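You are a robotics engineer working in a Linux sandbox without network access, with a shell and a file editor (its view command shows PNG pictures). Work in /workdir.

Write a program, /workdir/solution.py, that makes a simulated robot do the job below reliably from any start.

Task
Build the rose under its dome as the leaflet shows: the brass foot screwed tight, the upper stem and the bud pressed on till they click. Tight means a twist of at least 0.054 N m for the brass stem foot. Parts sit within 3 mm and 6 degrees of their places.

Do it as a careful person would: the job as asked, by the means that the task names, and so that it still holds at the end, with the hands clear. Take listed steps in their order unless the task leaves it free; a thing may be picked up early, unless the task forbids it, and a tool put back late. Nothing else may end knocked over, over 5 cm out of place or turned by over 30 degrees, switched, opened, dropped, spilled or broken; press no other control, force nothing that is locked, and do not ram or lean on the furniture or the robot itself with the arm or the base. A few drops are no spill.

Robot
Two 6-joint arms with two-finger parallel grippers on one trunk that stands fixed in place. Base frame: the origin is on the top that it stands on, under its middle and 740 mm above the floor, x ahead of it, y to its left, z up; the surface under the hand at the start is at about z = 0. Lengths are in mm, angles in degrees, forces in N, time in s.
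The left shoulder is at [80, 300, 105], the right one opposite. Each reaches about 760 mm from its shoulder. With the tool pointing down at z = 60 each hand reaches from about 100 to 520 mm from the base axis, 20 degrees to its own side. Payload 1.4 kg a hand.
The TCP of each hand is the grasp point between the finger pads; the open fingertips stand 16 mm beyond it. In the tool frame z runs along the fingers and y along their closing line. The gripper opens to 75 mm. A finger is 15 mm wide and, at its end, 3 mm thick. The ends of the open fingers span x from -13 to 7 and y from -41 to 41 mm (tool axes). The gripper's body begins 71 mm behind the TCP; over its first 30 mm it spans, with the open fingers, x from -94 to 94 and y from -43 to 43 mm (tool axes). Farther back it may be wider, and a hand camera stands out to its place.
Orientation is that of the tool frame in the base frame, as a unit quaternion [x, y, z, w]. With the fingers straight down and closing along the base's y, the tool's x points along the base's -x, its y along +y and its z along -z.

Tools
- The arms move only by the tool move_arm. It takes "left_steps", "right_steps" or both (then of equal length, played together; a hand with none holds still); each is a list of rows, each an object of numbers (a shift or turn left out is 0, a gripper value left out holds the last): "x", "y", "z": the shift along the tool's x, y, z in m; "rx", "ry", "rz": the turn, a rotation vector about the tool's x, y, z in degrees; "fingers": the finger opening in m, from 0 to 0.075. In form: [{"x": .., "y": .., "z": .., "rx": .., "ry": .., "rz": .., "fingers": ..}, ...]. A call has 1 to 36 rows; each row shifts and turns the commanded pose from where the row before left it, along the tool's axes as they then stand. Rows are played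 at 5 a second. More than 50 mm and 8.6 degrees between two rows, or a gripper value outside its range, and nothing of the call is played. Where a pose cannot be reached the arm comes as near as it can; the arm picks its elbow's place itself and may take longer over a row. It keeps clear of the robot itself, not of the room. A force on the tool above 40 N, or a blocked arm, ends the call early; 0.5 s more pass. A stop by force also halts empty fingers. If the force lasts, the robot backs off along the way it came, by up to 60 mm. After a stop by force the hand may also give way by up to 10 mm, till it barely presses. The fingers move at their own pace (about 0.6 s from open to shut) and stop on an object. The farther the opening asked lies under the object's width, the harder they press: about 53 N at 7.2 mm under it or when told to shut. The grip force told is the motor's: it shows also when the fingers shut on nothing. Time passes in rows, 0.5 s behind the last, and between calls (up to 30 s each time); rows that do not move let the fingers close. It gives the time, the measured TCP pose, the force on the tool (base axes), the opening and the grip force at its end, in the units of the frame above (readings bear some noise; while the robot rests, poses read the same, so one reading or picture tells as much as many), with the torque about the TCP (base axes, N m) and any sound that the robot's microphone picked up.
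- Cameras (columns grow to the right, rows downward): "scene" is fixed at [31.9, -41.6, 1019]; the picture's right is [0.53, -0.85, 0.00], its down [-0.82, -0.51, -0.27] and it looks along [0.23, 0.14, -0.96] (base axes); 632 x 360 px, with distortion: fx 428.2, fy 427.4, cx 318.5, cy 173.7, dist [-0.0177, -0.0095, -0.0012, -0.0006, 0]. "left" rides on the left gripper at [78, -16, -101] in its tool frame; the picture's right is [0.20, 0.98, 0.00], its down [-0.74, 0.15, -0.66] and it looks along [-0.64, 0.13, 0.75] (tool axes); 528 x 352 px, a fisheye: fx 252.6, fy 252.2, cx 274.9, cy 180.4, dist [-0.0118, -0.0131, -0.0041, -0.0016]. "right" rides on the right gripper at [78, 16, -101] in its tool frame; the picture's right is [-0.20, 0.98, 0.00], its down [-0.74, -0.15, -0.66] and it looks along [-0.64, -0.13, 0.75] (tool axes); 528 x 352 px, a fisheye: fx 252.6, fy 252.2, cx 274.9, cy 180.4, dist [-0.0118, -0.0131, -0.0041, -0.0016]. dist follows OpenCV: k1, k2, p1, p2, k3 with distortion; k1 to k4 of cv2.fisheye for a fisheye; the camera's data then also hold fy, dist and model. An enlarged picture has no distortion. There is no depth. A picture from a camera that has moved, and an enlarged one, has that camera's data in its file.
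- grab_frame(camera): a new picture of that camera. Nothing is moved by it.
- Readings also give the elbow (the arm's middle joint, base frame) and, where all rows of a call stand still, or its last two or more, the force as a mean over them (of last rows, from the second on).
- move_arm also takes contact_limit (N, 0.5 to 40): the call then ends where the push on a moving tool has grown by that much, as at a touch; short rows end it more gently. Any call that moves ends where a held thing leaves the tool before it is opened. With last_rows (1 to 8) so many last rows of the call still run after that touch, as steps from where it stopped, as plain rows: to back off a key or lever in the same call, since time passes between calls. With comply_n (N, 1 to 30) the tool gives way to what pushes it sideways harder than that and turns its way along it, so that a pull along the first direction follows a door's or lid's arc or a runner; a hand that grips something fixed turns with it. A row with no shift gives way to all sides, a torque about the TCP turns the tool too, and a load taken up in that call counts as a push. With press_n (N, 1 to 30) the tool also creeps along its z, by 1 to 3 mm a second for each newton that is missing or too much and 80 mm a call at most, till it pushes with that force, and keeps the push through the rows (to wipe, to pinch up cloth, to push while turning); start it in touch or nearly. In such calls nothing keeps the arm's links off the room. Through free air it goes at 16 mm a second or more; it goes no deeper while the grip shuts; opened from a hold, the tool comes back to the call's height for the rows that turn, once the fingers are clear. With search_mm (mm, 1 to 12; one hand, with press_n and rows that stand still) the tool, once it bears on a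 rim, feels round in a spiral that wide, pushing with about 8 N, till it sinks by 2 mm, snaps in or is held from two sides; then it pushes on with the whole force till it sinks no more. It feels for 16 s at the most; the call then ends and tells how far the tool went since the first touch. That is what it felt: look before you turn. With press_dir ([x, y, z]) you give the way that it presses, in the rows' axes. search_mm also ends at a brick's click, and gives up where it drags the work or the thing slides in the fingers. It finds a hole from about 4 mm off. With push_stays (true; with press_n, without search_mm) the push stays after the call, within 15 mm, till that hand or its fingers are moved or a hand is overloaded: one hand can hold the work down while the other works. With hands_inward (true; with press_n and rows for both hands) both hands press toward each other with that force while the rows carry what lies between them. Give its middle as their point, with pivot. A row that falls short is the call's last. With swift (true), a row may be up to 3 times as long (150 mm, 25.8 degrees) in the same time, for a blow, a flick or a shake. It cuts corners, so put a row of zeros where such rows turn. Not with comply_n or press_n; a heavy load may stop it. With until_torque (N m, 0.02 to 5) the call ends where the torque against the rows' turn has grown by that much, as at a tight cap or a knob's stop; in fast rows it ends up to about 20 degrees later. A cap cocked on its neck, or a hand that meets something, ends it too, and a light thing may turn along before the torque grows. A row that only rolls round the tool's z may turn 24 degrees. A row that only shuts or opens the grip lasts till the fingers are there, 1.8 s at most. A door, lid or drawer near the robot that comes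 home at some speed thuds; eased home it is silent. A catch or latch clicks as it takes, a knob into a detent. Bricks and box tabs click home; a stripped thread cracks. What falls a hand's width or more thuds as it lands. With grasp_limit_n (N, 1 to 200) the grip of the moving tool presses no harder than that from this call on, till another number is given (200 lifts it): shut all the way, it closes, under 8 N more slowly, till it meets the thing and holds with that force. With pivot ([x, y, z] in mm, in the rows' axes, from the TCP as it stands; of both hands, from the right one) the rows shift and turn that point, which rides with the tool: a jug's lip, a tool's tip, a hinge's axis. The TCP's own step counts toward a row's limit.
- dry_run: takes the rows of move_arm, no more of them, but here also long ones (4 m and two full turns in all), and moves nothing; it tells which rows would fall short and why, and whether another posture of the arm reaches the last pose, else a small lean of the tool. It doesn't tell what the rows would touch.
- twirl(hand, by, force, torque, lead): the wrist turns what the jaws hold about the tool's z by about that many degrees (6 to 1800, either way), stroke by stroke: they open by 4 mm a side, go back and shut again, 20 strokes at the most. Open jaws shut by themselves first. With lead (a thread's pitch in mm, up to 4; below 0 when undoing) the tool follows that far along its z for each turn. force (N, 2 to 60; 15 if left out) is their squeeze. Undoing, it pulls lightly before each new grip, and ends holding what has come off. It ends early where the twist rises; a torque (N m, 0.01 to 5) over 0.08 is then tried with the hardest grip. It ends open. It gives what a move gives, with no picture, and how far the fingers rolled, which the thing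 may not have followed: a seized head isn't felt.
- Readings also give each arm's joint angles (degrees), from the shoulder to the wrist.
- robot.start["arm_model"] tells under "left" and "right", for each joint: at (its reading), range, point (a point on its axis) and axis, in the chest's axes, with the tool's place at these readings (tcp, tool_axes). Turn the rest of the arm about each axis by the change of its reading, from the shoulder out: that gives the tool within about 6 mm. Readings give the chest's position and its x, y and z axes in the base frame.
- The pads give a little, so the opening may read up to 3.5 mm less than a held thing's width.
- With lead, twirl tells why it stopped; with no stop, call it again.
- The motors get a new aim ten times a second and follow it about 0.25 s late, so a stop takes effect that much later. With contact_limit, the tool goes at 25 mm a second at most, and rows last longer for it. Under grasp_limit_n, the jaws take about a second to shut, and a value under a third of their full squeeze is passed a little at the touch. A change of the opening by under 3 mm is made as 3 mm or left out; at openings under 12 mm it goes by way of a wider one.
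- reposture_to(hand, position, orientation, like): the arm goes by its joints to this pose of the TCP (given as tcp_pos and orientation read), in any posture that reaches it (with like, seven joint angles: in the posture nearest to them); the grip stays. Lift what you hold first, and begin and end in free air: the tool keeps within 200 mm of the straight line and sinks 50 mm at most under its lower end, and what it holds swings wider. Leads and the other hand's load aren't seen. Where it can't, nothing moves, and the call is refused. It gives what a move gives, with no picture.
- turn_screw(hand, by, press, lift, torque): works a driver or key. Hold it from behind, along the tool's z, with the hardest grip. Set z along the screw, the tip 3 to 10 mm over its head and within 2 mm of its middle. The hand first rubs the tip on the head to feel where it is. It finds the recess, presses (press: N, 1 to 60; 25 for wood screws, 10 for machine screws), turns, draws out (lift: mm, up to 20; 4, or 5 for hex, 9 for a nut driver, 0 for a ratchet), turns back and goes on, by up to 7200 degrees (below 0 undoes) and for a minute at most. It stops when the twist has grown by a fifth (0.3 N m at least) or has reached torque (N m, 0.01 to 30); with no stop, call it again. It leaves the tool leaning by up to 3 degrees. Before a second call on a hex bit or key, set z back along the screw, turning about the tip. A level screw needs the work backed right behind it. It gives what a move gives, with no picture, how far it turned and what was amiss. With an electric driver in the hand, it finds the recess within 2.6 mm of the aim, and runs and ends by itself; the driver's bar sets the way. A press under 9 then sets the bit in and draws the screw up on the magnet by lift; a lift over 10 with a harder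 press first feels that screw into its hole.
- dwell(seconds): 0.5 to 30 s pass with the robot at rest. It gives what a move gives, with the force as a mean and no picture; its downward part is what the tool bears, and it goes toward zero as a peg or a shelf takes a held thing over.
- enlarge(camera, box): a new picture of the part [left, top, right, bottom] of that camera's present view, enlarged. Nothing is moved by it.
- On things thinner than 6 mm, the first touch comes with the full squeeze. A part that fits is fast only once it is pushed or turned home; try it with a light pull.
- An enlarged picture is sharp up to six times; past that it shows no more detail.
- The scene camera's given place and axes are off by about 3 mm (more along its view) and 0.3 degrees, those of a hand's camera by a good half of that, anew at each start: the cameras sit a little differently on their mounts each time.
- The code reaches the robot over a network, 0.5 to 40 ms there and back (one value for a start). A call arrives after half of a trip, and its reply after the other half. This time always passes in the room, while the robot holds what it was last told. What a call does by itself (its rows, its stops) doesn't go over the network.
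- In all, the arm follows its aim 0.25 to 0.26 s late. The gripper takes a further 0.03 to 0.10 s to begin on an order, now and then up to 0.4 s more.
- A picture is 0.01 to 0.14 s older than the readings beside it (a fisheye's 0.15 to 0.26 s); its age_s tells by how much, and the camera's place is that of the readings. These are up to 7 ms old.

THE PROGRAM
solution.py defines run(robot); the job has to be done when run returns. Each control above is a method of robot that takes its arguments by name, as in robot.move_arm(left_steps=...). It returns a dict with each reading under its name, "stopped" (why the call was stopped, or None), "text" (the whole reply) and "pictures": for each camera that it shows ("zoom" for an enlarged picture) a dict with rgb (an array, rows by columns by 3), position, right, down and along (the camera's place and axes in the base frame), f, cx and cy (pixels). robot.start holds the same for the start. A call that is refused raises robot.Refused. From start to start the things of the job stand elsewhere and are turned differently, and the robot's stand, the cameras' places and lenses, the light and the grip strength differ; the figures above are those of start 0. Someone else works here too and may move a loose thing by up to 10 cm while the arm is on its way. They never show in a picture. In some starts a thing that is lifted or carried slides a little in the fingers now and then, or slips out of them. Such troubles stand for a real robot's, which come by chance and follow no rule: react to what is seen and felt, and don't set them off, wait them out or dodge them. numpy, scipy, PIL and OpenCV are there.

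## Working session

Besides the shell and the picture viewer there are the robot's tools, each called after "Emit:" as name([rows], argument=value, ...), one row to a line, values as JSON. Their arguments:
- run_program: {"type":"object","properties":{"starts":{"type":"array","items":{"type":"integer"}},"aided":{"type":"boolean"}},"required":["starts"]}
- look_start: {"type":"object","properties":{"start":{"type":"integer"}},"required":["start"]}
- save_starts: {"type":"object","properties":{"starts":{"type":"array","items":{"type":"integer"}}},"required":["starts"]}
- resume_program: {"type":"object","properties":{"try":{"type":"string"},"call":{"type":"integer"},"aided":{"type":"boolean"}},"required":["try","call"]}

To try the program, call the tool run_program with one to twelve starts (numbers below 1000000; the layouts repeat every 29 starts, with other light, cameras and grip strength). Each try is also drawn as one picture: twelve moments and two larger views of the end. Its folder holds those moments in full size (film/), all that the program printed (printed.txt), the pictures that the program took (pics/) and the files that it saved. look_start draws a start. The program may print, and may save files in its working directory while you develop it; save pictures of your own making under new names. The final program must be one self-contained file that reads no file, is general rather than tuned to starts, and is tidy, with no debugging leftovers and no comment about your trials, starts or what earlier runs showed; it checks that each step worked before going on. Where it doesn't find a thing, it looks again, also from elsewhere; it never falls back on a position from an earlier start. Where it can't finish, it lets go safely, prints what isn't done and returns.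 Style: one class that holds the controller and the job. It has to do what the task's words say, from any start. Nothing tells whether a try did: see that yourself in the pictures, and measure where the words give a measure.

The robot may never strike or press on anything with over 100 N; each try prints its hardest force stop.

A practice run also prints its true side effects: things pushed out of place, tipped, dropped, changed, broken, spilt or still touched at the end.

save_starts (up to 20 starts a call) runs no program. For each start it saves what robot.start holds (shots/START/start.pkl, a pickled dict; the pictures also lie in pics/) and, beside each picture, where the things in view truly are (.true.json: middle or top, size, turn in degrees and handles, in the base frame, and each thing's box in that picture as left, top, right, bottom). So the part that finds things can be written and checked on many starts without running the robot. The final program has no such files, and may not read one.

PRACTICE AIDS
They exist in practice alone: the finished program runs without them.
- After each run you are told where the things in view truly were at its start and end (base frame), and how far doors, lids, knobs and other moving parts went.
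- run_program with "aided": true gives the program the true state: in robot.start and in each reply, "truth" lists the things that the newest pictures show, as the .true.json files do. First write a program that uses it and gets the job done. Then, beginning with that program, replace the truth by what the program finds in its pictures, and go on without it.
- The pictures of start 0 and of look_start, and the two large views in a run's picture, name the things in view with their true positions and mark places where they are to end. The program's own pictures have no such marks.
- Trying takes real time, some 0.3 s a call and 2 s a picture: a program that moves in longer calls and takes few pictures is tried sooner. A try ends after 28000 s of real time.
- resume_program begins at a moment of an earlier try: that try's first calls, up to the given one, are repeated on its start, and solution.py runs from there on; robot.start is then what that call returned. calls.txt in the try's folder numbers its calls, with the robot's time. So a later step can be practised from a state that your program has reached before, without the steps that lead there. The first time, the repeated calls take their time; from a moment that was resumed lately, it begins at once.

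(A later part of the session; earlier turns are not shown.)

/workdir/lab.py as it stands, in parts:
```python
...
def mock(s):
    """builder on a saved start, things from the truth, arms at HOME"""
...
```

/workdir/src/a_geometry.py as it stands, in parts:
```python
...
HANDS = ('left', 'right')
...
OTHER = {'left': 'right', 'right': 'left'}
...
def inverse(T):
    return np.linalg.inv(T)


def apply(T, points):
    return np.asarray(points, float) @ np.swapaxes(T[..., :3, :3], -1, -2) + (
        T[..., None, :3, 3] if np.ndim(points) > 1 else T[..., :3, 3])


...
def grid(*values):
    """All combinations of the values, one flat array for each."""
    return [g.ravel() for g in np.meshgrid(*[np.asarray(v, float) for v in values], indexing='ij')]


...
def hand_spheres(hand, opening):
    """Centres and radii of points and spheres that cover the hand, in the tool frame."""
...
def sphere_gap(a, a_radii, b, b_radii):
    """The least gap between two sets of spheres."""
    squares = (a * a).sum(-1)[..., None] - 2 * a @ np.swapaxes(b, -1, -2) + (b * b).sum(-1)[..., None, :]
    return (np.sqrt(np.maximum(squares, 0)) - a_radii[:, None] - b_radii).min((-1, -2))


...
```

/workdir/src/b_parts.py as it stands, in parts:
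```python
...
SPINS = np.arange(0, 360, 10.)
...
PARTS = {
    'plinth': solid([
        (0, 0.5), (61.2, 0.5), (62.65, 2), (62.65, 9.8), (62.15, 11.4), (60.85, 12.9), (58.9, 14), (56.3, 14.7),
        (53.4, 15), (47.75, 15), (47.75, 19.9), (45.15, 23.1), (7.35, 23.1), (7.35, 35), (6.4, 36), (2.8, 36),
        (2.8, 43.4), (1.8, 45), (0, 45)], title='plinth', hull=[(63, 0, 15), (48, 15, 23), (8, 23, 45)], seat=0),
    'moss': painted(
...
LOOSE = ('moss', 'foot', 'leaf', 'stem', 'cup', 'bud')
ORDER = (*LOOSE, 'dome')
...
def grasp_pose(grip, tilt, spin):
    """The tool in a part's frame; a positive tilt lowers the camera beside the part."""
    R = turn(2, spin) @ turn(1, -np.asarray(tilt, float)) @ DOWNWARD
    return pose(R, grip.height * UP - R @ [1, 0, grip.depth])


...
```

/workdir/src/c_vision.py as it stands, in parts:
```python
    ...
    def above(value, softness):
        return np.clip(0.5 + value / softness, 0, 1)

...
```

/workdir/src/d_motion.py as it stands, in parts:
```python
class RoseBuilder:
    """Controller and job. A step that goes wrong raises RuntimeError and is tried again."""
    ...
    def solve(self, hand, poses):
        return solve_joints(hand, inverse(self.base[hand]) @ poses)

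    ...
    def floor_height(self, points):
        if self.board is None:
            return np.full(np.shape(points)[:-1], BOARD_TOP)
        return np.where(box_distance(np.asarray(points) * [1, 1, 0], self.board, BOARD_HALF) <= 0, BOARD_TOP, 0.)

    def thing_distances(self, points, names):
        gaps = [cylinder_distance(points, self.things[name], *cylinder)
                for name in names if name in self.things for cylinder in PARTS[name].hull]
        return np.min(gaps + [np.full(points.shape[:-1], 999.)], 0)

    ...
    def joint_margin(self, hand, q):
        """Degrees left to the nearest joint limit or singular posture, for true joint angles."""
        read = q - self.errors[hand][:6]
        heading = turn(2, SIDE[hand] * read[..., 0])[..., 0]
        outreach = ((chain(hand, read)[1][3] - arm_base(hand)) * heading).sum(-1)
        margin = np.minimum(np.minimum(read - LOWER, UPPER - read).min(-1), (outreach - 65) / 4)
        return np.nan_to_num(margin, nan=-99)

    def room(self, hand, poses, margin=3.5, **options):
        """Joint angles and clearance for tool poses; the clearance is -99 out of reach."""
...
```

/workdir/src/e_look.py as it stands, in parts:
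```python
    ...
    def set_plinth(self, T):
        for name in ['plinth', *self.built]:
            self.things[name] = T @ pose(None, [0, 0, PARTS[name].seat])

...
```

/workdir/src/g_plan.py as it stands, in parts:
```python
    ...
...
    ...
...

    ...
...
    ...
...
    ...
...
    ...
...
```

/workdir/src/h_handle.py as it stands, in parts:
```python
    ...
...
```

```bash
        middles = {name: apply(self.things[name], [0, 0, PARTS[name].middle]) for name in ('plinth', 'dome')
                   if name in self.things and name not in self.built}
        middles = {name: middle for name, middle in middles.items() if self.in_sight(eye, middle)}
        if self.ceiling > ABOVE_PARTS or self.held[eye] or not middles:
            return
        points = np.array(list(middles.values()))
        view = self.take(eye, points.mean(0), norm(points[0] - points[-1]) / 2 + 100)
        load = self.held[OTHER[eye]]
        if load and load.name != 'dome':
            mask_part(view, load.name, self.tool(OTHER[eye]) @ load.pose)
        for name in middles:
            T = self.things[name]
            if name == 'plinth':
                self.mask_built(view, T)
            fit = locate(view, PARTS[name], [T], covariance(4, 2, 0.5), 6, T, 1)
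            self.note('watch', eye, name, fit.quality, fit.shown, fit.pose[:3, 3] - T[:3, 3], level=2)  # dev
            if fit.quality < 0.35 and fit.shown > 0.6:
                self.show(view, [(PARTS[name], fit.pose)], 'watch %.2f' % fit.quality)  # dev
                if self.seek(eye, name) and norm(self.things[name][:3, 3] - T[:3, 3]) > 12:
                    raise RuntimeError('the %s has been moved' % PARTS[name].title)
E
cat > src/g_plan.py <<'E'

    # ---- Planning ----

    def rate(self, hand, poses, back=STANDOFF, lift=LIFT, **options):
        """How roomy each tool pose is, drawn back and lifted as well; below zero it can't be taken."""
        score = np.full(len(poses), 30.)
        for way in (poses, shifted(poses, lift * UP), backed(poses, back)):
            live = np.flatnonzero(score > 0)
            q, gap = self.room(hand, way[live], guided=True, both=False, load=None, **options)
            spare = np.minimum(gap - 4, 2.5 * (self.joint_margin(hand, q) - 3.5))
            spare = np.minimum(spare, 30 - 0.1 * np.nan_to_num(abs(q[:, 4:] - [90, 0]).sum(1)))
            score[live] = np.minimum(score[live], spare)
        return score

    def rate_seat(self, hand, name, grasp):
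        """The best score with which a part in this grasp goes on its seat, and the tool's pose there."""
        poses = self.seat(name) @ pose(turn(2, SPINS)) @ grasp
        scores = self.rate(hand, poses, lift=PARTS[name].entry + 16, opening=PARTS[name].grip.release, ignore=[name])
        return scores.max(), poses[scores.argmax()]

    def rate_grasp(self, hand, name, grip, tilt):
        """The best score with which a part is taken where it lies, with this tilt, and that grasp."""
        spins = SPINS if name != 'leaf' else SPINS[6::12] if tilt else SPINS[::6]
        grasps = grasp_pose(grip, tilt, spins)
        scores = self.rate(hand, self.things[name] @ grasps, opening=grip.opening, ignore=[name])
        return scores.max(), grasps[scores.argmax()]

    def plan_pick(self, name):
        """Hand, grip and grasp for a part, if possible such that it can go straight on its seat; or None."""
        shape, options = PARTS[name], []
        upright = tilt_of(self.things[name]) < 45
        grip = shape.grip if upright else shape.below
        tilts = (*shape.tilts, -12, -24, 24, 36, 48) if upright else (
            -95, -85, -110, -125, -140, -160, 180, 160, 140, 120, 105)
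        for hand, (rank, tilt) in product(HANDS, enumerate(tilts)):
            score, grasp = self.rate_grasp(hand, name, grip, tilt)
            if score > 0:
                mounts = upright and tilt in shape.tilts
                seating = self.rate_seat(hand, name, grasp)[0] if mounts else 0
                total = min(score, seating if seating > 0 else score, AMPLE) + 0.05 * (score + max(seating, 0))
                options.append((total + 30 * (seating > 0) - (1.8 if mounts else 0.8) * rank, hand, grip, grasp))
                self.note('option', name, hand, tilt, score, seating, level=2)  # dev
        return max(options, key=lambda option: option[0])[1:] if options else None

    def free_spots(self, name):
        """Places on the board for a part, and how much room it has at each."""
        x, y = grid(np.arange(-110, 111, 22), np.arange(-286, 287, 22))
        radius, local = PARTS[name].radius, np.c_[x, y]
        inside = (abs(local) < BOARD_HALF[:2] - radius - 12).all(1)
        inside &= norm(local[:, None] - BOARD_PEGS).min(1) > radius + 18
        spots = apply(self.board, np.c_[local, np.full(len(x), BOARD_TOP)][inside])
        gaps = self.thing_distances(spots + 10 * UP, set(self.things) - {name}) - radius
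        return spots[gaps > 15], gaps[gaps > 15]

    def plan_parking(self, hand):
        """A pose on the board for the load, best one from which it can be taken for mounting."""
        load = self.held[hand]
        shape, (spots, gaps) = PARTS[load.name], self.free_spots(load.name)
        poses = pose(turn(2, SPINS[::3]), spots[:, None]) @ load.rest
        scores = self.rate(hand, (poses @ inverse(load.pose)).reshape(-1, 4, 4), opening=load.grip.release)
        scores = scores.reshape(len(spots), -1)
        onward = np.zeros(len(spots))
        for taker in HANDS:
            seatings = [self.rate_seat(taker, load.name, grasp_pose(shape.grip, tilt, 0))[0] for tilt in shape.tilts]
            best = np.argmax(np.minimum(seatings, AMPLE) - 1.8 * np.arange(len(seatings)))
            grasps = pose(None, spots[:, None]) @ grasp_pose(shape.grip, shape.tilts[best], SPINS[::6])
            takings = self.rate(taker, grasps.reshape(-1, 4, 4), opening=shape.grip.opening).reshape(len(spots), -1)
            onward = np.maximum(onward, np.minimum(takings.max(1), min(seatings[best], AMPLE)))
        total = np.minimum(scores.max(1), AMPLE) + onward + 0.15 * np.minimum(gaps, 60)
        total += self.random.uniform(0, 1, len(spots)) - 0.01 * norm(spots - self.tool(hand)[:3, 3])
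        k = np.where(scores.max(1) > 0, total, -999).argmax()
        self.note('parking', load.name, spots[k], scores[k].max(), onward[k], gaps[k])  # dev
        if scores[k].max() <= 0:
            raise RuntimeError('no place to put the %s down' % shape.title)
        return poses[k, scores[k].argmax()]

    def plan_meeting(self, giver, count=40000):
        """A low pose for the load at which the other hand can take it from its top, and that hand's grasp."""
        taker, load = OTHER[giver], self.held[giver]
        grip = PARTS[load.name].above
        tilts, spins = grid((0, 12, 24), SPINS[::6] if load.name == 'leaf' else SPINS[::2])
        grasps = grasp_pose(grip, tilts, spins)
        (mine, my_radii), (theirs, their_radii) = hand_spheres(giver, load.grip.release), hand_spheres(taker, grip.opening)
        apart = sphere_gap(apply(inverse(load.pose), mine), my_radii, apply(grasps, theirs), their_radii)
        k = self.random.choice(np.flatnonzero(apart > min(8, apart.max() - 1)), count)
        meetings = pose(Rotation.from_quat(self.random.normal(size=(count, 4))).as_matrix(),
                        self.random.uniform([170, -200, 55], [400, 200, 220], (count, 3)))
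        tools = {giver: meetings @ inverse(load.pose), taker: meetings @ grasps[k]}
        q = {hand: self.solve(hand, tools[hand]) for hand in HANDS}
        margin = np.minimum(*[self.joint_margin(hand, q[hand]) for hand in HANDS])
        worth = 0.5 * np.minimum(apart[k], 20) - 0.06 * meetings[:, 2, 3] - 0.25 * tilts[k]
        few = np.argsort(-np.where(margin > 6, worth + np.minimum(margin, 12), -999))[:500]
        arms = [self.spheres(hand, np.nan_to_num(q[hand][few]), 30, None) for hand in HANDS]
        score = sphere_gap(*[a for centres, radii, _ in arms for a in (centres[:, radii > 20], radii[radii > 20])]) - 10
        for hand in HANDS:
            score = np.minimum(score, self.rate(hand, tools[hand][few], 70, 10, opening=grip.opening) - 8)
        best = few[np.where(score > 0, np.minimum(score, AMPLE) + worth[few], -999).argmax()]
        self.note('meeting', load.name, meetings[best, :3, 3], meetings[best, :3, 2], 'tilt', tilts[k[best]], 'apart', apart[k[best]], 'n', (score > 0).sum(), score[few == best])  # dev
        if score.max() <= 0:
            raise RuntimeError('the hands have no place to meet')
        return meetings[best], grasps[k[best]]

    def plan_screwing(self):
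        """Hand, tilt and the widest range of spins with which the foot can be held on its seat."""
        options, grip = [], PARTS['foot'].grip
        for hand, tilt in product(HANDS, (0, 6, -6, 12, -12)):
            poses = self.seat('foot', 2) @ grasp_pose(grip, tilt, SPINS)
            free = self.rate(hand, poses, 10, 10, opening=grip.opening, ignore=['foot']) > 4
            roll, run = self.solve(hand, poses)[:, 5], 0
            for k in range(2 * len(SPINS)):
                joined = abs(roll[k % len(SPINS)] - roll[(k - 1) % len(SPINS)]) < 40
                run = free[k % len(SPINS)] * (run * joined + 1)
                if run > 3:
                    span = 10. * min(run - 1, 18)
                    options.append((span - 6 * abs(tilt), hand, tilt, 10. * k - span, 10. * k))
        if not options:
            raise RuntimeError('no room to turn the foot')
        return max(options)[1:]
E
cat > src/h_handle.py <<'E'

    # ---- Taking and placing ----

    def pick(self, hand, name, grip, grasp, standoffs=(STANDOFF, 10)):
        """Closes in on a part by sight and grips it; grasp is the tool's pose in the part's frame."""
        self.grip(hand, grip.opening)
        self.go_to(hand, backed(self.things[name] @ grasp, standoffs[0]))
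        for standoff, reach in zip(standoffs, (10, 4, 3)):
            if standoff < standoffs[0]:
                self.slide(hand, backed(self.things[name] @ grasp, standoff), 5)
            self.measure(hand, name, reach, covariance(reach, reach / 2 if self.held[OTHER[hand]] else 1.5, 2, 4))
        self.settle(hand, backed(self.things[name] @ grasp, 5), weights=(1.2, 1.2, 0.8, 0.5, 0.5, 0.15))
        self.close_on(hand, name, grip, self.things[name] @ grasp)

    def close_on(self, hand, name, grip, tool):
        """Goes the last bit to a tool pose and grips the part there."""
        self.settle(hand, tool, weights=(1.2, 1.2, 1.2, 0.5, 0.5, 0.15), tries=4, learn=False)
        width = self.grip(hand, 0, grip.force)
        self.note('gripped', name, hand, width, 'miss', self.tool(hand)[:3, 3] - tool[:3, 3], level=0)  # dev
        if not -4.5 < width - grip.width < 7:
            self.grip(hand, grip.opening)
            raise RuntimeError('the fingers missed the %s' % PARTS[name].title)
        T = self.things.pop(name)
        rest = pose(T[:3, :3], (T[2, 3] - self.floor_height(T[:3, 3])) * UP) if grip is PARTS[name].below else np.eye(4)
        self.held[hand] = SimpleNamespace(name=name, pose=inverse(self.tool(hand)) @ T, grip=grip, rest=rest, worn=0)

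    def lift(self, hand, name, grip, grasp):
        """Takes a part up."""
        self.lookout(OTHER[hand])
        self.pick(hand, name, grip, grasp)
        self.slide(hand, shifted(self.tool(hand), LIFT * UP), 5)
        self.measure_load(hand, hand)

    def open_up(self, hand):
        """Lets the load go where it is."""
        load = self.held[hand]
        if not self.held[OTHER[hand]]:
            self.things[load.name] = self.tool(hand) @ load.pose
        self.held[hand] = None
        self.relax(hand)
        self.grip(hand, load.grip.release, 8)

    def let_go(self, hand):
        self.open_up(hand)
        self.slide(hand, backed(self.tool(hand), 8), 2, learn=False)
        self.slide(hand, backed(self.tool(hand), STANDOFF - 8), 5)

    def hand_over(self, giver):
        """Passes a part that is held by its lower end to the other hand, which takes its top."""
        taker, load = OTHER[giver], self.held[giver]
        load.worn += 1
        self.lookout(taker)
        meeting, grasp = self.plan_meeting(giver)
        self.go_to(giver, meeting @ inverse(load.pose))
        self.measure_load(giver, giver)
        self.things[load.name] = self.tool(giver) @ load.pose
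        self.pick(taker, load.name, PARTS[load.name].above, grasp, (70, STANDOFF, 10))
        self.let_go(giver)
        self.measure_load(taker, taker)

    def tool_for(self, hand, T, spun):
        """The tool pose that puts the load at T, turned about its axis as near as can be to the tool pose spun."""
        grasp = self.held[hand].pose
        R = spun[:3, :3] @ grasp[:3, :3]
        return pose(swing(R[:, 2], T[:3, 2]) @ R, T[:3, 3]) @ inverse(grasp)

    def seat(self, name, above=0.):
        return self.things['plinth'] @ pose(None, [0, 0, PARTS[name].seat + above])

    def offset(self, hand, target):
        """Where the load is, counted from a target pose."""
        return (self.tool(hand) @ self.held[hand].pose - target)[:3, 3]

    def lower(self, hand, target, spun, stop, patience):
        """Lowers the load in small steps, and feels round where it catches; gives the height that is left."""
        height, stuck = self.offset(hand, target)[2], 0
        for _ in range(30):
            if height < stop or stuck >= (patience if height > stop + 2 else min(patience, 3)):
                break
            aside = (stuck > 1) * min(0.3 * stuck, 1.2) * turn(2, 137.5 * stuck)[:, 0]
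            goal = self.tool_for(hand, shifted(target, max(height - 2.5, stop - 1) * UP + aside), spun)
            q = self.trim(hand, goal, self.held[hand].pose[:3, 3], (2, 2, 1.2, 0.7, 0.7, 0.1))[1]
            self.follow(hand, np.linspace(self.joints(hand), q, 4)[1:], learn=False, push=min(stuck, 2))
            last, height = height, self.offset(hand, target)[2]
            self.note('  down', stuck, self.offset(hand, target), 'ft', self.readings[hand + '_ft_force'])  # dev
            stuck = 0 if last - height > 0.7 else stuck + 1
        return height

    def park(self, hand):
        """Puts the load down on a free spot of the board, upright if it is held by its top."""
        load = self.held[hand]
        self.lookout(OTHER[hand])
        target = self.plan_parking(hand)
        spun = target @ inverse(load.pose)
        self.go_to(hand, shifted(spun, 25 * UP))
        if load.worn < 5:
            self.measure_load(hand, hand)
        goal = self.tool_for(hand, target, spun)
        self.slide(hand, shifted(goal, 8 * UP), 4)
        self.settle(hand, shifted(goal, 5 * UP), load.pose[:3, 3], (0.4, 0.4, 0.5, 0.7, 0.7, 0.1))
        target[:2, 3] += self.offset(hand, target)[:2]
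        self.lower(hand, target, spun, -4, 2)
        self.let_go(hand)
        self.things[load.name] = pose(swing(self.things[load.name][:3, 2], target[:3, 2]) @ self.things[load.name][:3, :3], target[:3, 3])
        self.measure(hand, load.name, 6, covariance(4, 1.5, 1, 5))

    def align(self, hand, eye, spun, above, tolerance):
        """Brings the load over its seat by sight."""
        load = self.held[hand]
        weights, point = np.array([1, 1, 0.27, 0.4, 0.4, 0.07]) / tolerance, load.pose[:3, 3]
        for _ in range(4):
            self.measure_plinth(eye, [self.measure_load(hand, eye, 0.5)])
            goal, point = self.tool_for(hand, self.seat(load.name, above), spun), load.pose[:3, 3]
            self.note('offset', load.name, self.offset(hand, self.seat(load.name)), tilt_of(self.tool(hand) @ load.pose))  # dev
            if self.trim(hand, goal, point, weights)[0] < 1:
                return
            if norm(goal[:3, 3] - self.tool(hand)[:3, 3]) > 14:
                self.slide(hand, goal, 4)
            self.settle(hand, goal, point, 1.35 * weights)

    def press(self, hand):
        """Pushes the load down with a growing force; tells whether it clicked."""
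        self.relax(hand)
        q, unloaded, clicks, force = self.joints(hand), self.aim[hand] - self.biased[hand], self.clicks, 4
        with suppress(RuntimeError):
            while force < 38 and self.clicks == clicks:
                self.play(hand, [unloaded + self.bias(hand, q, force + more) for more in (1, 2, 3, 4, 4, 4)])
                force += 4
                self.note('  press', force, self.readings[hand + '_ft_force'], self.clicks - clicks)  # dev
            self.play(hand, [unloaded + self.bias(hand, q, less) for less in np.linspace(force, 0, 8)])
        return self.clicks > clicks

    def mount_load(self, hand, spun):
        """Carries the load over its seat, lowers it, presses it home if it has to click, and lets go."""
        load = self.held[hand]
        name, shape = load.name, PARTS[load.name]
        eye = OTHER[hand] if name == 'dome' else hand
        load.worn += 1
        over = self.tool_for(hand, self.seat(name, shape.entry + 16), spun)
        if norm(self.offset(hand, self.seat(name))[:2]) < 15:
            self.slide(hand, shifted(self.tool(hand), (over - self.tool(hand))[2, 3] * UP), 4, learn=False)
        else:
            self.lookout(OTHER[hand])
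        self.go_to(hand, over)
        if name == 'dome':
            self.look_at(eye, apply(self.seat(name), 110 * UP), (260, 330), (10, 40))
            for above in (shape.entry + 4, 100, 50):
                self.align(hand, eye, spun, above, 2.5)
        self.align(hand, eye, spun, *((14, 1.1) if name == 'dome' else (shape.entry + 5, 0.67)))
        clicks = self.clicks
        height = self.lower(hand, self.seat(name), spun, shape.stop, 3 if name == 'dome' else 9)
        self.note('lowered', name, height, level=0)  # dev
        if height > shape.stop + 2:
            raise RuntimeError('the %s does not go down to its seat' % shape.title)
        if name in CLICKING:
            if self.clicks == clicks and not self.press(hand):
                raise RuntimeError('the %s did not click' % shape.title)
            self.built.append(name)
        if self.held[hand]:
            self.let_go(hand)
        self.check_seat(eye, name)

    def seat_offset(self, eye, name):
        """Looks at a part on the plinth; gives its pose counted from its seat."""
        self.measure_plinth(eye)
        T = inverse(self.seat(name)) @ self.things.get(name, self.seat(name))
        self.things[name] = self.seat(name, np.clip(T[2, 3], 0, 4)) @ pose(swing(T[:3, 2], UP) @ T[:3, :3])
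        self.measure(eye, name, 6, covariance(1.2, 4, 2.5, 8))
        return inverse(self.seat(name)) @ self.things[name]

    def check_seat(self, eye, name):
        """Counts a part as built once it is seen on its seat."""
        if name not in self.built:
            T = self.seat_offset(eye, name)
            self.note('seated', name, T[:3, 3], tilt_of(T), level=0)  # dev
            if norm(T[:2, 3]) > 3 or T[2, 3] > (7 if name == 'foot' else 2.8) or tilt_of(T) > 7:
                raise RuntimeError('the %s does not sit right' % PARTS[name].title)
            self.built.append(name)
        self.set_plinth(self.things['plinth'])

    # ---- Screwing ----

    def swing_round(self, hand, tilt, start, end, height, sink=0., stride=7., **options):
        """Turns the tool about the foot's axis from one spin to another."""
        t = eased(4 + int(abs(end - start) / stride))
        grasps = grasp_pose(PARTS['foot'].grip, tilt, start + (end - start) * t)
        path = self.solve(hand, self.seat('foot') @ pose(None, (height - sink * t)[:, None] * UP) @ grasps)
        if self.joint_margin(hand, path).min() < -1:
            raise RuntimeError('out of reach for the %s arm' % hand)
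        self.follow(hand, path, **options)

    def stroke(self, hand, tilt, spin, end, height, twists):
        """Turns the gripped foot clockwise piece by piece; tells whether the twist has risen, twice running."""
        risen = False
        while spin > end + 5:
            piece = min(spin - end, 25 if risen else 60)
            self.swing_round(hand, tilt, spin, spin - piece, height, piece / 360, 4, learn=False, push=3)
            spin, height, twist = spin - piece, height - piece / 360, self.readings[hand + '_moment'][2]
            self.note('  twist', spin, twist, 'lag', (self.aim[hand] - self.links(hand) - self.biased[hand])[5], 'h', height)  # dev
            if twist < np.median(twists) + 0.08:
                twists.append(twist)
                risen = False
            elif risen:
                return True, spin
            else:
                risen = True
        return False, spin

    def screw(self):
        """Turns the foot home stroke by stroke, with a light grip that slips before the thread can strip."""
        hand, tilt, low, high = self.plan_screwing()
        self.note('screwing', hand, tilt, low, high, level=0)  # dev
        grip = hold(**{**vars(PARTS['foot'].grip), 'force': 12})
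        grasp, twists, spin, tight = grasp_pose(grip, tilt, high), [0.05], None, False
        self.lookout(OTHER[hand])
        self.grip(hand, grip.opening)
        self.go_to(hand, backed(self.seat('foot') @ grasp, STANDOFF))
        for stroke in range(40):
            height = self.seat_height(hand)
            self.note('stroke', stroke, 'height', height, 'tight', tight, level=0)  # dev
            if tight and height < 1.2:
                return self.slide(hand, backed(self.tool(hand), STANDOFF), 4)
            self.watch(OTHER[hand])
            if spin is None:
                self.slide(hand, backed(self.seat('foot', height) @ grasp, 5), 4)
            else:
                self.swing_round(hand, tilt, spin, high, height)
                self.measure_plinth(hand)
            self.things['foot'] = self.seat('foot', height)
            self.close_on(hand, 'foot', grip, self.seat('foot', height) @ grasp)
            try:
                tight, spin = self.stroke(hand, tilt, high, low, height, twists)
            finally:
                if self.held[hand]:
                    self.open_up(hand)
                self.set_plinth(self.things['plinth'])
        raise RuntimeError('the foot did not come tight')

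    def seat_height(self, hand):
        """How far the foot stands above its seat."""
        self.built.remove('foot')
        T = self.seat_offset(hand, 'foot')
        self.built.append('foot')
        return T[2, 3]
E
cat > src/i_job.py <<'E'

    # ---- The job ----

    def retract(self, hand):
        """From the start pose back and up, away from whatever stands ahead."""
        self.anchor(hand)
        back = shifted(self.tool(hand), [-55, 0, 25])
        self.slide(hand, back, 15, opening=30)
        self.slide(hand, pose(turn(1, -20) @ DOWNWARD, [min(back[0, 3] - 40, 270), back[1, 3], 235]), 25)

    def withdraw(self):
        """After trouble: empty fingers draw back out of tight places, and a load is lifted clear."""
        if all(self.held.values()):
            self.let_go(next(hand for hand in HANDS if self.held[hand].grip is PARTS[self.held[hand].name].below))
        for hand in sorted(HANDS, key=lambda hand: bool(self.held[hand])):
            load = self.held[hand]
            if load:
                self.things.pop(load.name, None)
            for _ in range(3):
                if self.clearance(hand, self.joints(hand)[None])[0] < 10:
                    goal = shifted(self.tool(hand), 15 * UP) if load else backed(self.tool(hand), 15)
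                    with suppress(RuntimeError):
                        self.slide(hand, goal, 4, learn=False)

    def make_room(self, name):
        """Moves aside the loose thing that stands nearest to a part."""
        middle = apply(self.things[name], [0, 0, PARTS[name].middle])
        others = [other for other in ORDER if other in self.things and other != name and other not in self.built]
        for other in sorted(others, key=lambda other: self.thing_distances(middle, [other]))[:2]:
            plan = self.plan_pick(other)
            if plan:
                return self.lift(plan[0], other, *plan[1:])
        raise RuntimeError('the %s cannot be reached' % PARTS[name].title)

    def advance(self, name):
        """Takes the next step toward having a part on its seat, from whatever state the work is in."""
        hand = next((hand for hand in HANDS if self.held[hand]), None)
        load = hand and self.held[hand]
        self.find('plinth')
        if not load or load.name != 'dome':
            self.find('dome')
        if not load:
            self.find(name)
            plan = self.plan_pick(name)
            return self.lift(plan[0], name, *plan[1:]) if plan else self.make_room(name)
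        if load.name == name and load.worn < 3:
            if load.grip is PARTS[name].below:
                return self.hand_over(hand)
            score, spun = self.rate_seat(hand, name, inverse(load.pose))
            if load.grip is PARTS[name].grip and score > 0:
                return self.mount_load(hand, spun)
        load.worn += 1
        self.park(hand)

    def persist(self, step, done=None, troubles=10):
        """Repeats a step till it has run through and its aim is met."""
        for _ in range(40):
            try:
                step()
                if done is None or done():
                    return
            except RuntimeError as trouble:
                self.note('TROUBLE', trouble, level=0)  # dev
                troubles -= 1
                if not troubles:
                    raise
                with suppress(RuntimeError):
                    self.withdraw()
        raise RuntimeError('the work makes no headway')

    def finish(self):
        """Puts down what is still held and takes the hands away."""
        for hand in HANDS:
            with suppress(RuntimeError):
                self.persist(lambda: self.held[hand] and self.park(hand), troubles=3)
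        for hand in sorted(HANDS, key=lambda hand: -self.tool(hand)[2, 3]):
            with suppress(RuntimeError):
                self.persist(lambda: self.lookout(hand), troubles=3)

    def run(self):
        try:
            for hand in HANDS:
                self.persist(lambda: self.retract(hand))
            self.persist(self.survey)
            for name in ORDER:
                self.checkpoint(name)  # dev
                self.persist(self.refresh)
                self.persist(lambda: self.advance(name), lambda: name in self.built)
                if name == 'foot':
                    self.checkpoint('screw')  # dev
                    self.persist(self.screw)
        except RuntimeError as trouble:
            missing = ', '.join(PARTS[name].title for name in ORDER if name not in self.built)
            print('Stopped, because %s. Not in place: %s.' % (trouble, missing))
        self.finish()


def run(robot):
    RoseBuilder(robot).run()
E
rm src/f_handle.py
sed -i 's/^from contextlib import suppress$/from contextlib import suppress\nfrom itertools import product/' src/a_geometry.py
sed -i "s/weight=1., grip=hold(171, 6, 22.5, 44, 200), tilts=(45, 37, 53, 61, 69))/weight=1., grip=hold(171, 6, 22.5, 44, 200), tilts=(45, 37, 53, 61, 69), below=None)/" src/b_parts.py
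python - <<'E'
p='/workdir/dev.py'; s=open(p).read()
s=s.replace("held=self.held[hand] and self.held[hand][0]","held=self.held[hand] and self.held[hand].name")
s=s.replace("    pickle.dump(MOVES,open('moves.pk','wb')); return r","    return r")
s=s.replace("RoseBuilder.note=note; RoseBuilder.show=show","""def report(self,what,name,view,fit,T):
    U=T if fit is None else fit.pose
    self.show(view,[(PARTS[name],U)],'%s-%s %s'%(what.split(' ')[0],name,'none' if fit is None else '%.2f %.2f'%(fit.quality,getattr(fit,'likeness',0))))
    self.note(what,name,view.hand,*(['NONE',T[:3,3]] if fit is None else ['q',fit.quality,'like',float(getattr(fit,'likeness',0)),'shown',float(fit.shown),U[:3,3],'tilt',float(tilt_of(U)),'shift',U[:3,3]-T[:3,3],'turn',float(angle_between(U[:3,2],T[:3,2]))]))
RoseBuilder.note=note; RoseBuilder.show=show; RoseBuilder.report=report""")
s=s.replace("st={a:b for a,b in vars(self).items() if a!='robot'};","st={a:([] if a=='glances' else b) for a,b in vars(self).items() if a!='robot'};")
open(p,'w').write(s)
p='/workdir/lab.py'; s=open(p).read()
s=s.replace("b.explored=True","b.ceiling=0")
open(p,'w').write(s)
E
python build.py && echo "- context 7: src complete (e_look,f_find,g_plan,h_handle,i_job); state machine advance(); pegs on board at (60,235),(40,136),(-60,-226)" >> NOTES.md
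```

```text
2084 lines
```

```bash
cd /workdir && cat > tmp/a.py <<'E'
exec(open('/workdir/lab.py').read())
import time
msgs=[]
RoseBuilder.note=lambda self,*a,level=1: msgs.append(a)
for s in map(int,sys.argv[1:]):
    b=mock(s); out=[]; t0=time.time()
    for n in ORDER:
        if n not in b.things: b.built.append(n); b.set_plinth(b.things['plinth']); continue
        for it in range(3):
            msgs.clear(); p=b.plan_pick(n)
            if not p: out.append(n+':NONE'); break
            h,grip,G=p; sc=b.rate(h,(b.things[n]@G)[None],opening=grip.opening,ignore=[n])[0]
            tl=np.degrees(np.arctan2(G[2,0]*-1,-G[2,2]))
            T=b.things.pop(n); b.held[h]=SimpleNamespace(name=n,pose=inverse(G),grip=grip,rest=np.eye(4),worn=0)
            txt='%s:%s t%.0f %.0f'%(n,h[0],tl,sc)
            if grip is PARTS[n].below:
                try: M,G2=b.plan_meeting(h)
                except RuntimeError: out.append(txt+' NOMEET'); b.held[h]=None; break
                m=msgs[-1]; txt+=' meet(%d,%d,%d) t%d n%d s%.0f'%(*M[:3,3],m[5],m[9],m[10][0])
                b.held[h]=None; h=OTHER[h]; b.held[h]=SimpleNamespace(name=n,pose=inverse(G2),grip=PARTS[n].above,rest=np.eye(4),worn=0)
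            else:
                se=b.rate_seat(h,n,G)[0]; txt+='/%.0f'%se
                if se>0: out.append(txt); b.held[h]=None; break
            b.things[n]=b.plan_parking(h); m=msgs[-1]; b.held[h]=None; out.append(txt+' park(%d,%d) %.0f/%.0f'%(*m[2][:2],m[3],m[4]))
        b.built.append(n); b.set_plinth(b.things['plinth'])
        if n=='foot':
            h,tilt,lo,hi=b.plan_screwing(); out.append('screw %s t%d %d'%(h[0],tilt,hi-lo))
    print(s,'%.0fs'%(time.time()-t0),' | '.join(out))
E
python tmp/a.py 0 1 2 3 4 5 6 7 > tmp/o1.txt 2>&1 & python tmp/a.py 8 9 10 11 12 13 14 > tmp/o2.txt 2>&1; wait; cat tmp/o1.txt tmp/o2.txt
```

```text
0 5s moss:l t-0 15/16 | foot:r t-125 9 meet(237,-122,103) t12 n1 s0 park(383,343) 29/14 | foot:l t-0 30/26 | screw r t0 150 | leaf:l t6 19/20 | stem:r t105 19 meet(257,100,139) t12 n44 s15 park(339,366) 30/14 | stem:l t12 30/28 | cup:l t18 30/30 | bud:l t18 30/23 | dome:r t53 29/30
1 2s moss:r t-0 15/16 | foot:NONE | screw r t0 180 | leaf:l t12 27/3 | stem:NONE | cup:l t24 29/30 | bud:l t24 30/25 | dome:r t53 30/29
2 1s moss:l t-0 15/16 | leaf:l t-0 29/12 | cup:l t12 29/13 | bud:l t18 30/23 | dome:l t53 28/29
3 5s moss:l t-0 15/16 | foot:r t-95 19 meet(296,-165,150) t0 n14 s9 park(378,282) 25/14 | foot:l t-0 30/24 | screw r t0 180 | leaf:l t6 24/14 | stem:r t105 19 meet(218,46,106) t12 n46 s14 park(245,297) 25/14 | stem:l t12 26/24 | cup:l t18 30/28 | bud:l t18 29/20 | dome:r t53 29/29
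4 3s moss:r t-0 15/16 | foot:r t-110 16 meet(339,51,144) t0 n10 s6 park(450,236) 15/14 | foot:l t-0 25/14 | screw r t0 180 | leaf:l t12 29/11 | stem:NONE | cup:r t18 21/29 | bud:l t24 30/29 | dome:r t53 30/29
5 5s moss:r t-0 15/16 | foot:r t105 9 meet(193,-17,113) t0 n59 s15 park(229,62) 29/14 | foot:r t-0 24/27 | screw r t0 180 | leaf:l t12 27/8 | stem:l t-95 24 meet(390,90,96) t0 n38 s8 park(337,-328) 30/14 | stem:r t12 29/28 | cup:r t18 19/30 | bud:l t24 30/28 | dome:r t53 29/30
6 5s moss:r t-0 15/16 | foot:r t120 24 meet(344,-17,169) t0 n18 s13 park(335,216) 29/14 | foot:l t12 30/29 | screw r t0 130 | leaf:l t12 6/3 | stem:r t-95 22 meet(325,-180,146) t0 n16 s13 park(269,219) 29/14 | stem:l t18 27/25 | cup:l t24 29/30 | bud:r t18 29/23 | dome:r t53 29/23
7 5s moss:l t-0 15/16 | foot:r t-95 19 meet(384,-60,158) t0 n18 s8 park(230,126) 29/14 | foot:r t-0 16/24 | screw r t0 180 | leaf:l t36 3/29 | stem:r t-95 18 meet(261,-97,198) t0 n16 s12 park(296,192) 29/14 | stem:l t18 29/29 | cup:r t18 28/29 | bud:l t24 29/29 | dome:r t53 28/29
8 3s moss:l t-0 15/16 | leaf:l t12 24/30 | stem:r t-110 19 meet(296,-165,150) t0 n5 s6 park(348,265) 29/14 | stem:l t12 30/23 | cup:l t18 29/28 | bud:l t18 30/20 | dome:r t53 29/29
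9 5s moss:l t-0 15/16 | foot:r t105 14 meet(303,115,93) t0 n55 s14 park(406,336) 23/14 | foot:l t-0 30/24 | screw l t0 180 | leaf:l t6 20/15 | stem:r t-85 1 meet(314,-185,88) t0 n25 s12 park(230,314) 28/14 | stem:l t12 26/25 | cup:l t18 30/29 | bud:l t18 29/21 | dome:l t53 27/29
10 3s moss:l t-0 15/16 | foot:NONE | screw l t0 180 | leaf:l t6 29/18 | stem:r t-95 26 meet(355,-193,56) t0 n24 s11 park(338,294) 29/14 | stem:l t12 30/27 | cup:l t18 30/30 | bud:l t18 30/22 | dome:l t53 27/30
11 5s moss:l t-0 15/15 | foot:r t-95 29 meet(355,-193,56) t0 n18 s10 park(261,302) 29/14 | foot:l t12 28/30 | screw l t6 180 | leaf:l t12 24/7 | stem:r t-95 21 meet(259,-71,63) t24 n9 s8 park(299,253) 28/14 | stem:l t18 30/27 | cup:l t24 30/30 | bud:l t24 30/28 | dome:l t61 29/30
12 4s moss:l t-0 15/16 | foot:r t105 6 meet(193,-17,113) t0 n54 s15 park(449,251) 19/14 | foot:l t-0 25/19 | screw r t0 180 | leaf:l t12 24/19 | stem:NONE | cup:l t18 30/15 | bud:l t-125 17 meet(325,72,192) t0 n4 s9 park(308,-296) 29/14 | bud:r t18 30/20 | dome:r t53 30/30
13 6s moss:r t-0 15/16 | foot:r t-95 23 meet(341,-21,61) t0 n30 s11 park(232,85) 29/14 | foot:r t-0 22/30 | screw r t0 180 | leaf:l t-0 24/-103 park(232,85) 29/13 | leaf:r t-0 16/13 | stem:r t-95 21 meet(319,69,119) t0 n30 s9 park(232,85) 29/13 | stem:r t6 22/13 | cup:r t12 29/16 | bud:r t24 30/30 | dome:r t53 29/30
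14 4s moss:l t-0 15/16 | foot:NONE | screw r t0 180 | leaf:l t6 29/22 | stem:r t-95 18 meet(296,-165,150) t0 n19 s9 park(180,160) 26/14 | stem:l t12 27/29 | cup:l t12 30/14 | bud:l t18 30/24 | dome:r t53 29/30
```

```bash
cd /workdir && cat > tmp/b.py <<'E'
exec(open('/workdir/lab.py').read())
for s,n in ((1,'foot'),(1,'stem'),(4,'stem'),(10,'foot'),(12,'stem'),(14,'foot'),(9,'stem'),(12,'foot'),(0,'foot'),(5,'foot')):
    b=mock(s); g=PARTS[n].below; T=b.things[n]
    for m in ORDER[:ORDER.index(n)]: b.built.append(m)
    b.set_plinth(b.things['plinth'])
    tl,sp=grid(np.r_[-170:-59:10,60:181:10],np.arange(0,360,5)); P=T@grasp_pose(g,tl,sp); k=(P[:,2,2]<-.4)&(abs(P[:,2,1])<.45); P,tl,sp=P[k],tl[k],sp[k]
    print(s,n,T[:3,3],T[:3,2],'floor',b.floor_height(T[:3,3]),'gap to things',b.thing_distances(apply(T,[0,0,g.height]),set(b.things)-{n}))
    for h in HANDS:
        q=b.solve(h,P); jm=b.joint_margin(h,q); _,gap=b.room(h,P,guided=True,both=False,load=None,opening=g.opening,ignore=[n]); r=b.rate(h,P,opening=g.opening,ignore=[n])
        o=np.argsort(-np.minimum(gap,40))[:1]; o2=np.argsort(-r)[:3]
        print('   ',h,'reach',(jm>3.5).sum(),'bestgap',[(int(tl[i]),int(sp[i]),round(gap[i],1)) for i in o],'rate',[(int(tl[i]),int(sp[i]),int(r[i])) for i in o2])
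E
python tmp/b.py | sed 's/np.float64//g'
```

```text
1 foot [ 294.49 -156.1    20.39] [-0.94  0.29 -0.16] floor 9.0 gap to things 29.727964450910264
    left reach 33 bestgap [(-70, 180, (40.0))] rate [(-70, 180, 22), (-60, 180, 22), (-70, 175, 20)]
    right reach 117 bestgap [(-70, 180, (40.0))] rate [(-70, 180, 21), (-70, 175, 20), (-70, 185, 20)]
1 stem [ 175.52 -242.73    6.48] [-0.21 -0.98  0.07] floor 0.0 gap to things 164.77000291826116
    left reach 48 bestgap [(110, 0, (9.7))] rate [(120, 0, 0), (130, 0, -8), (110, 5, -8)]
    right reach 115 bestgap [(-90, 175, (13.0))] rate [(-90, 175, 8), (-80, 175, 6), (-70, 180, 2)]
4 stem [200.44 -54.56   6.48] [-0.94 -0.34  0.07] floor 0.0 gap to things 51.018033798718
    left reach 148 bestgap [(110, 5, (-10.1))] rate [(110, 5, -14), (120, 5, -14), (110, 0, -19)]
    right reach 70 bestgap [(-70, 190, (-16.6))] rate [(-70, 190, -20), (-60, 185, -20), (-80, 195, -21)]
10 foot [329.53 -54.56  20.39] [-0.77 -0.62 -0.16] floor 9.0 gap to things 27.23698803496457
    left reach 135 bestgap [(80, 5, (32.2))] rate [(90, 10, 21), (80, 5, 20), (70, 5, 17)]
    right reach 65 bestgap [(-60, 190, (-2.6))] rate [(-60, 190, -6), (-70, 195, -9), (-90, 200, -10)]
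12 stem [ 193.01 -235.36    7.59] [-0.32  0.93  0.16] floor 0.0 gap to things 166.20102247730952
    left reach 9 bestgap [(-60, 165, (-25.2))] rate [(-60, 165, -29), (-60, 170, -42), (-60, 175, -54)]
    right reach 141 bestgap [(80, 345, (-7.7))] rate [(80, 345, -11), (70, 340, -19), (70, 345, -21)]
14 foot [ 302.36 -117.52   19.42] [-0.58  0.8  -0.12] floor 9.0 gap to things 16.280135950547773
    left reach 42 bestgap [(-80, 160, (-25.1))] rate [(-80, 160, -29), (-70, 165, -29), (-70, 160, -29)]
    right reach 206 bestgap [(-90, 155, (-24.8))] rate [(-90, 155, -28), (-80, 160, -29), (-70, 165, -29)]
9 stem [ 254.9  -132.01   15.48] [-0.96 -0.27  0.07] floor 9.0 gap to things 115.4660321497272
    left reach 88 bestgap [(-80, 180, (24.9))] rate [(70, 0, 9), (-90, 185, 8), (80, 5, 7)]
    right reach 70 bestgap [(-80, 180, (24.9))] rate [(-80, 180, 20), (-70, 180, 11), (-80, 185, 6)]
12 foot [390.24 -68.33  19.42] [ 0.95 -0.27 -0.12] floor 9.0 gap to things 37.04691809537937
    left reach 63 bestgap [(110, 350, (13.4))] rate [(110, 350, 9), (120, 350, 1), (130, 355, 0)]
    right reach 107 bestgap [(100, 350, (18.0))] rate [(110, 350, 9), (120, 350, 1), (130, 355, 0)]
0 foot [332.8   51.02  20.39] [ 0.93 -0.32 -0.16] floor 9.0 gap to things 31.06877359975539
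    left reach 85 bestgap [(140, 350, (3.3))] rate [(140, 350, 0), (100, 340, -1), (120, 345, -4)]
    right reach 159 bestgap [(-120, 170, (16.0))] rate [(-120, 170, 9), (-130, 170, 5), (-120, 175, 0)]
5 foot [ 384.36 -111.81   19.42] [ 0.45  0.88 -0.12] floor 9.0 gap to things 36.96364632674366
    left reach 58 bestgap [(60, 0, (18.1))] rate [(60, 0, 14), (60, 5, 9), (60, 355, 7)]
    right reach 88 bestgap [(100, 350, (21.8))] rate [(100, 350, 17), (90, 350, 16), (100, 355, 4)]
```

```bash
cd /workdir && cat > tmp/b.py <<'E'
exec(open('/workdir/lab.py').read())
for n in LOOSE:
    sh=PARTS[n]; out=[]
    for t in (-50,-60,-70,-80,-90,-110,-140,-160,180,160,140,120,100,90,80,70,60):
        tilts,spins=grid((0,12,24),SPINS[::2]); G=grasp_pose(sh.above,tilts,spins)
        (m,mr),(th,tr_)=hand_spheres('left',sh.below.release),hand_spheres('right',sh.above.opening)
        a=sphere_gap(apply(grasp_pose(sh.below,t,0),m),mr,apply(G,th),tr_)
        out.append('%d:%.0f/%d'%(t,a.max(),(a>8).sum()))
    print(n,' '.join(out))
E
python tmp/b.py
```

```text
moss -50:5/0 -60:13/4 -70:18/11 -80:20/15 -90:23/20 -110:25/24 -140:31/36 -160:35/36 180:32/36 160:27/24 140:24/24 120:21/18 100:14/10 90:10/2 80:6/0 70:1/0 60:-5/0
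foot -50:9/1 -60:17/4 -70:21/30 -80:25/44 -90:26/53 -110:27/54 -140:28/54 -160:28/54 180:29/54 160:28/54 140:28/54 120:25/54 100:20/54 90:17/51 80:12/35 70:6/0 60:0/0
leaf -50:3/0 -60:5/0 -70:6/0 -80:6/0 -90:6/0 -110:5/0 -140:7/0 -160:7/0 180:6/0 160:7/0 140:7/0 120:6/0 100:4/0 90:3/0 80:4/0 70:1/0 60:-3/0
stem -50:6/0 -60:5/0 -70:8/0 -80:11/30 -90:14/47 -110:17/49 -140:18/51 -160:17/54 180:16/54 160:17/54 140:16/51 120:11/28 100:8/2 90:8/0 80:5/0 70:3/0 60:-4/0
cup -50:5/0 -60:15/3 -70:18/12 -80:22/15 -90:24/20 -110:27/24 -140:35/34 -160:35/34 180:35/28 160:30/28 140:26/24 120:21/16 100:15/8 90:9/2 80:4/0 70:1/0 60:-6/0
bud -50:4/0 -60:5/0 -70:11/4 -80:16/41 -90:18/47 -110:24/54 -140:27/54 -160:25/54 180:25/54 160:25/54 140:21/54 120:16/54 100:13/12 90:11/4 80:9/2 70:7/0 60:-4/0
```

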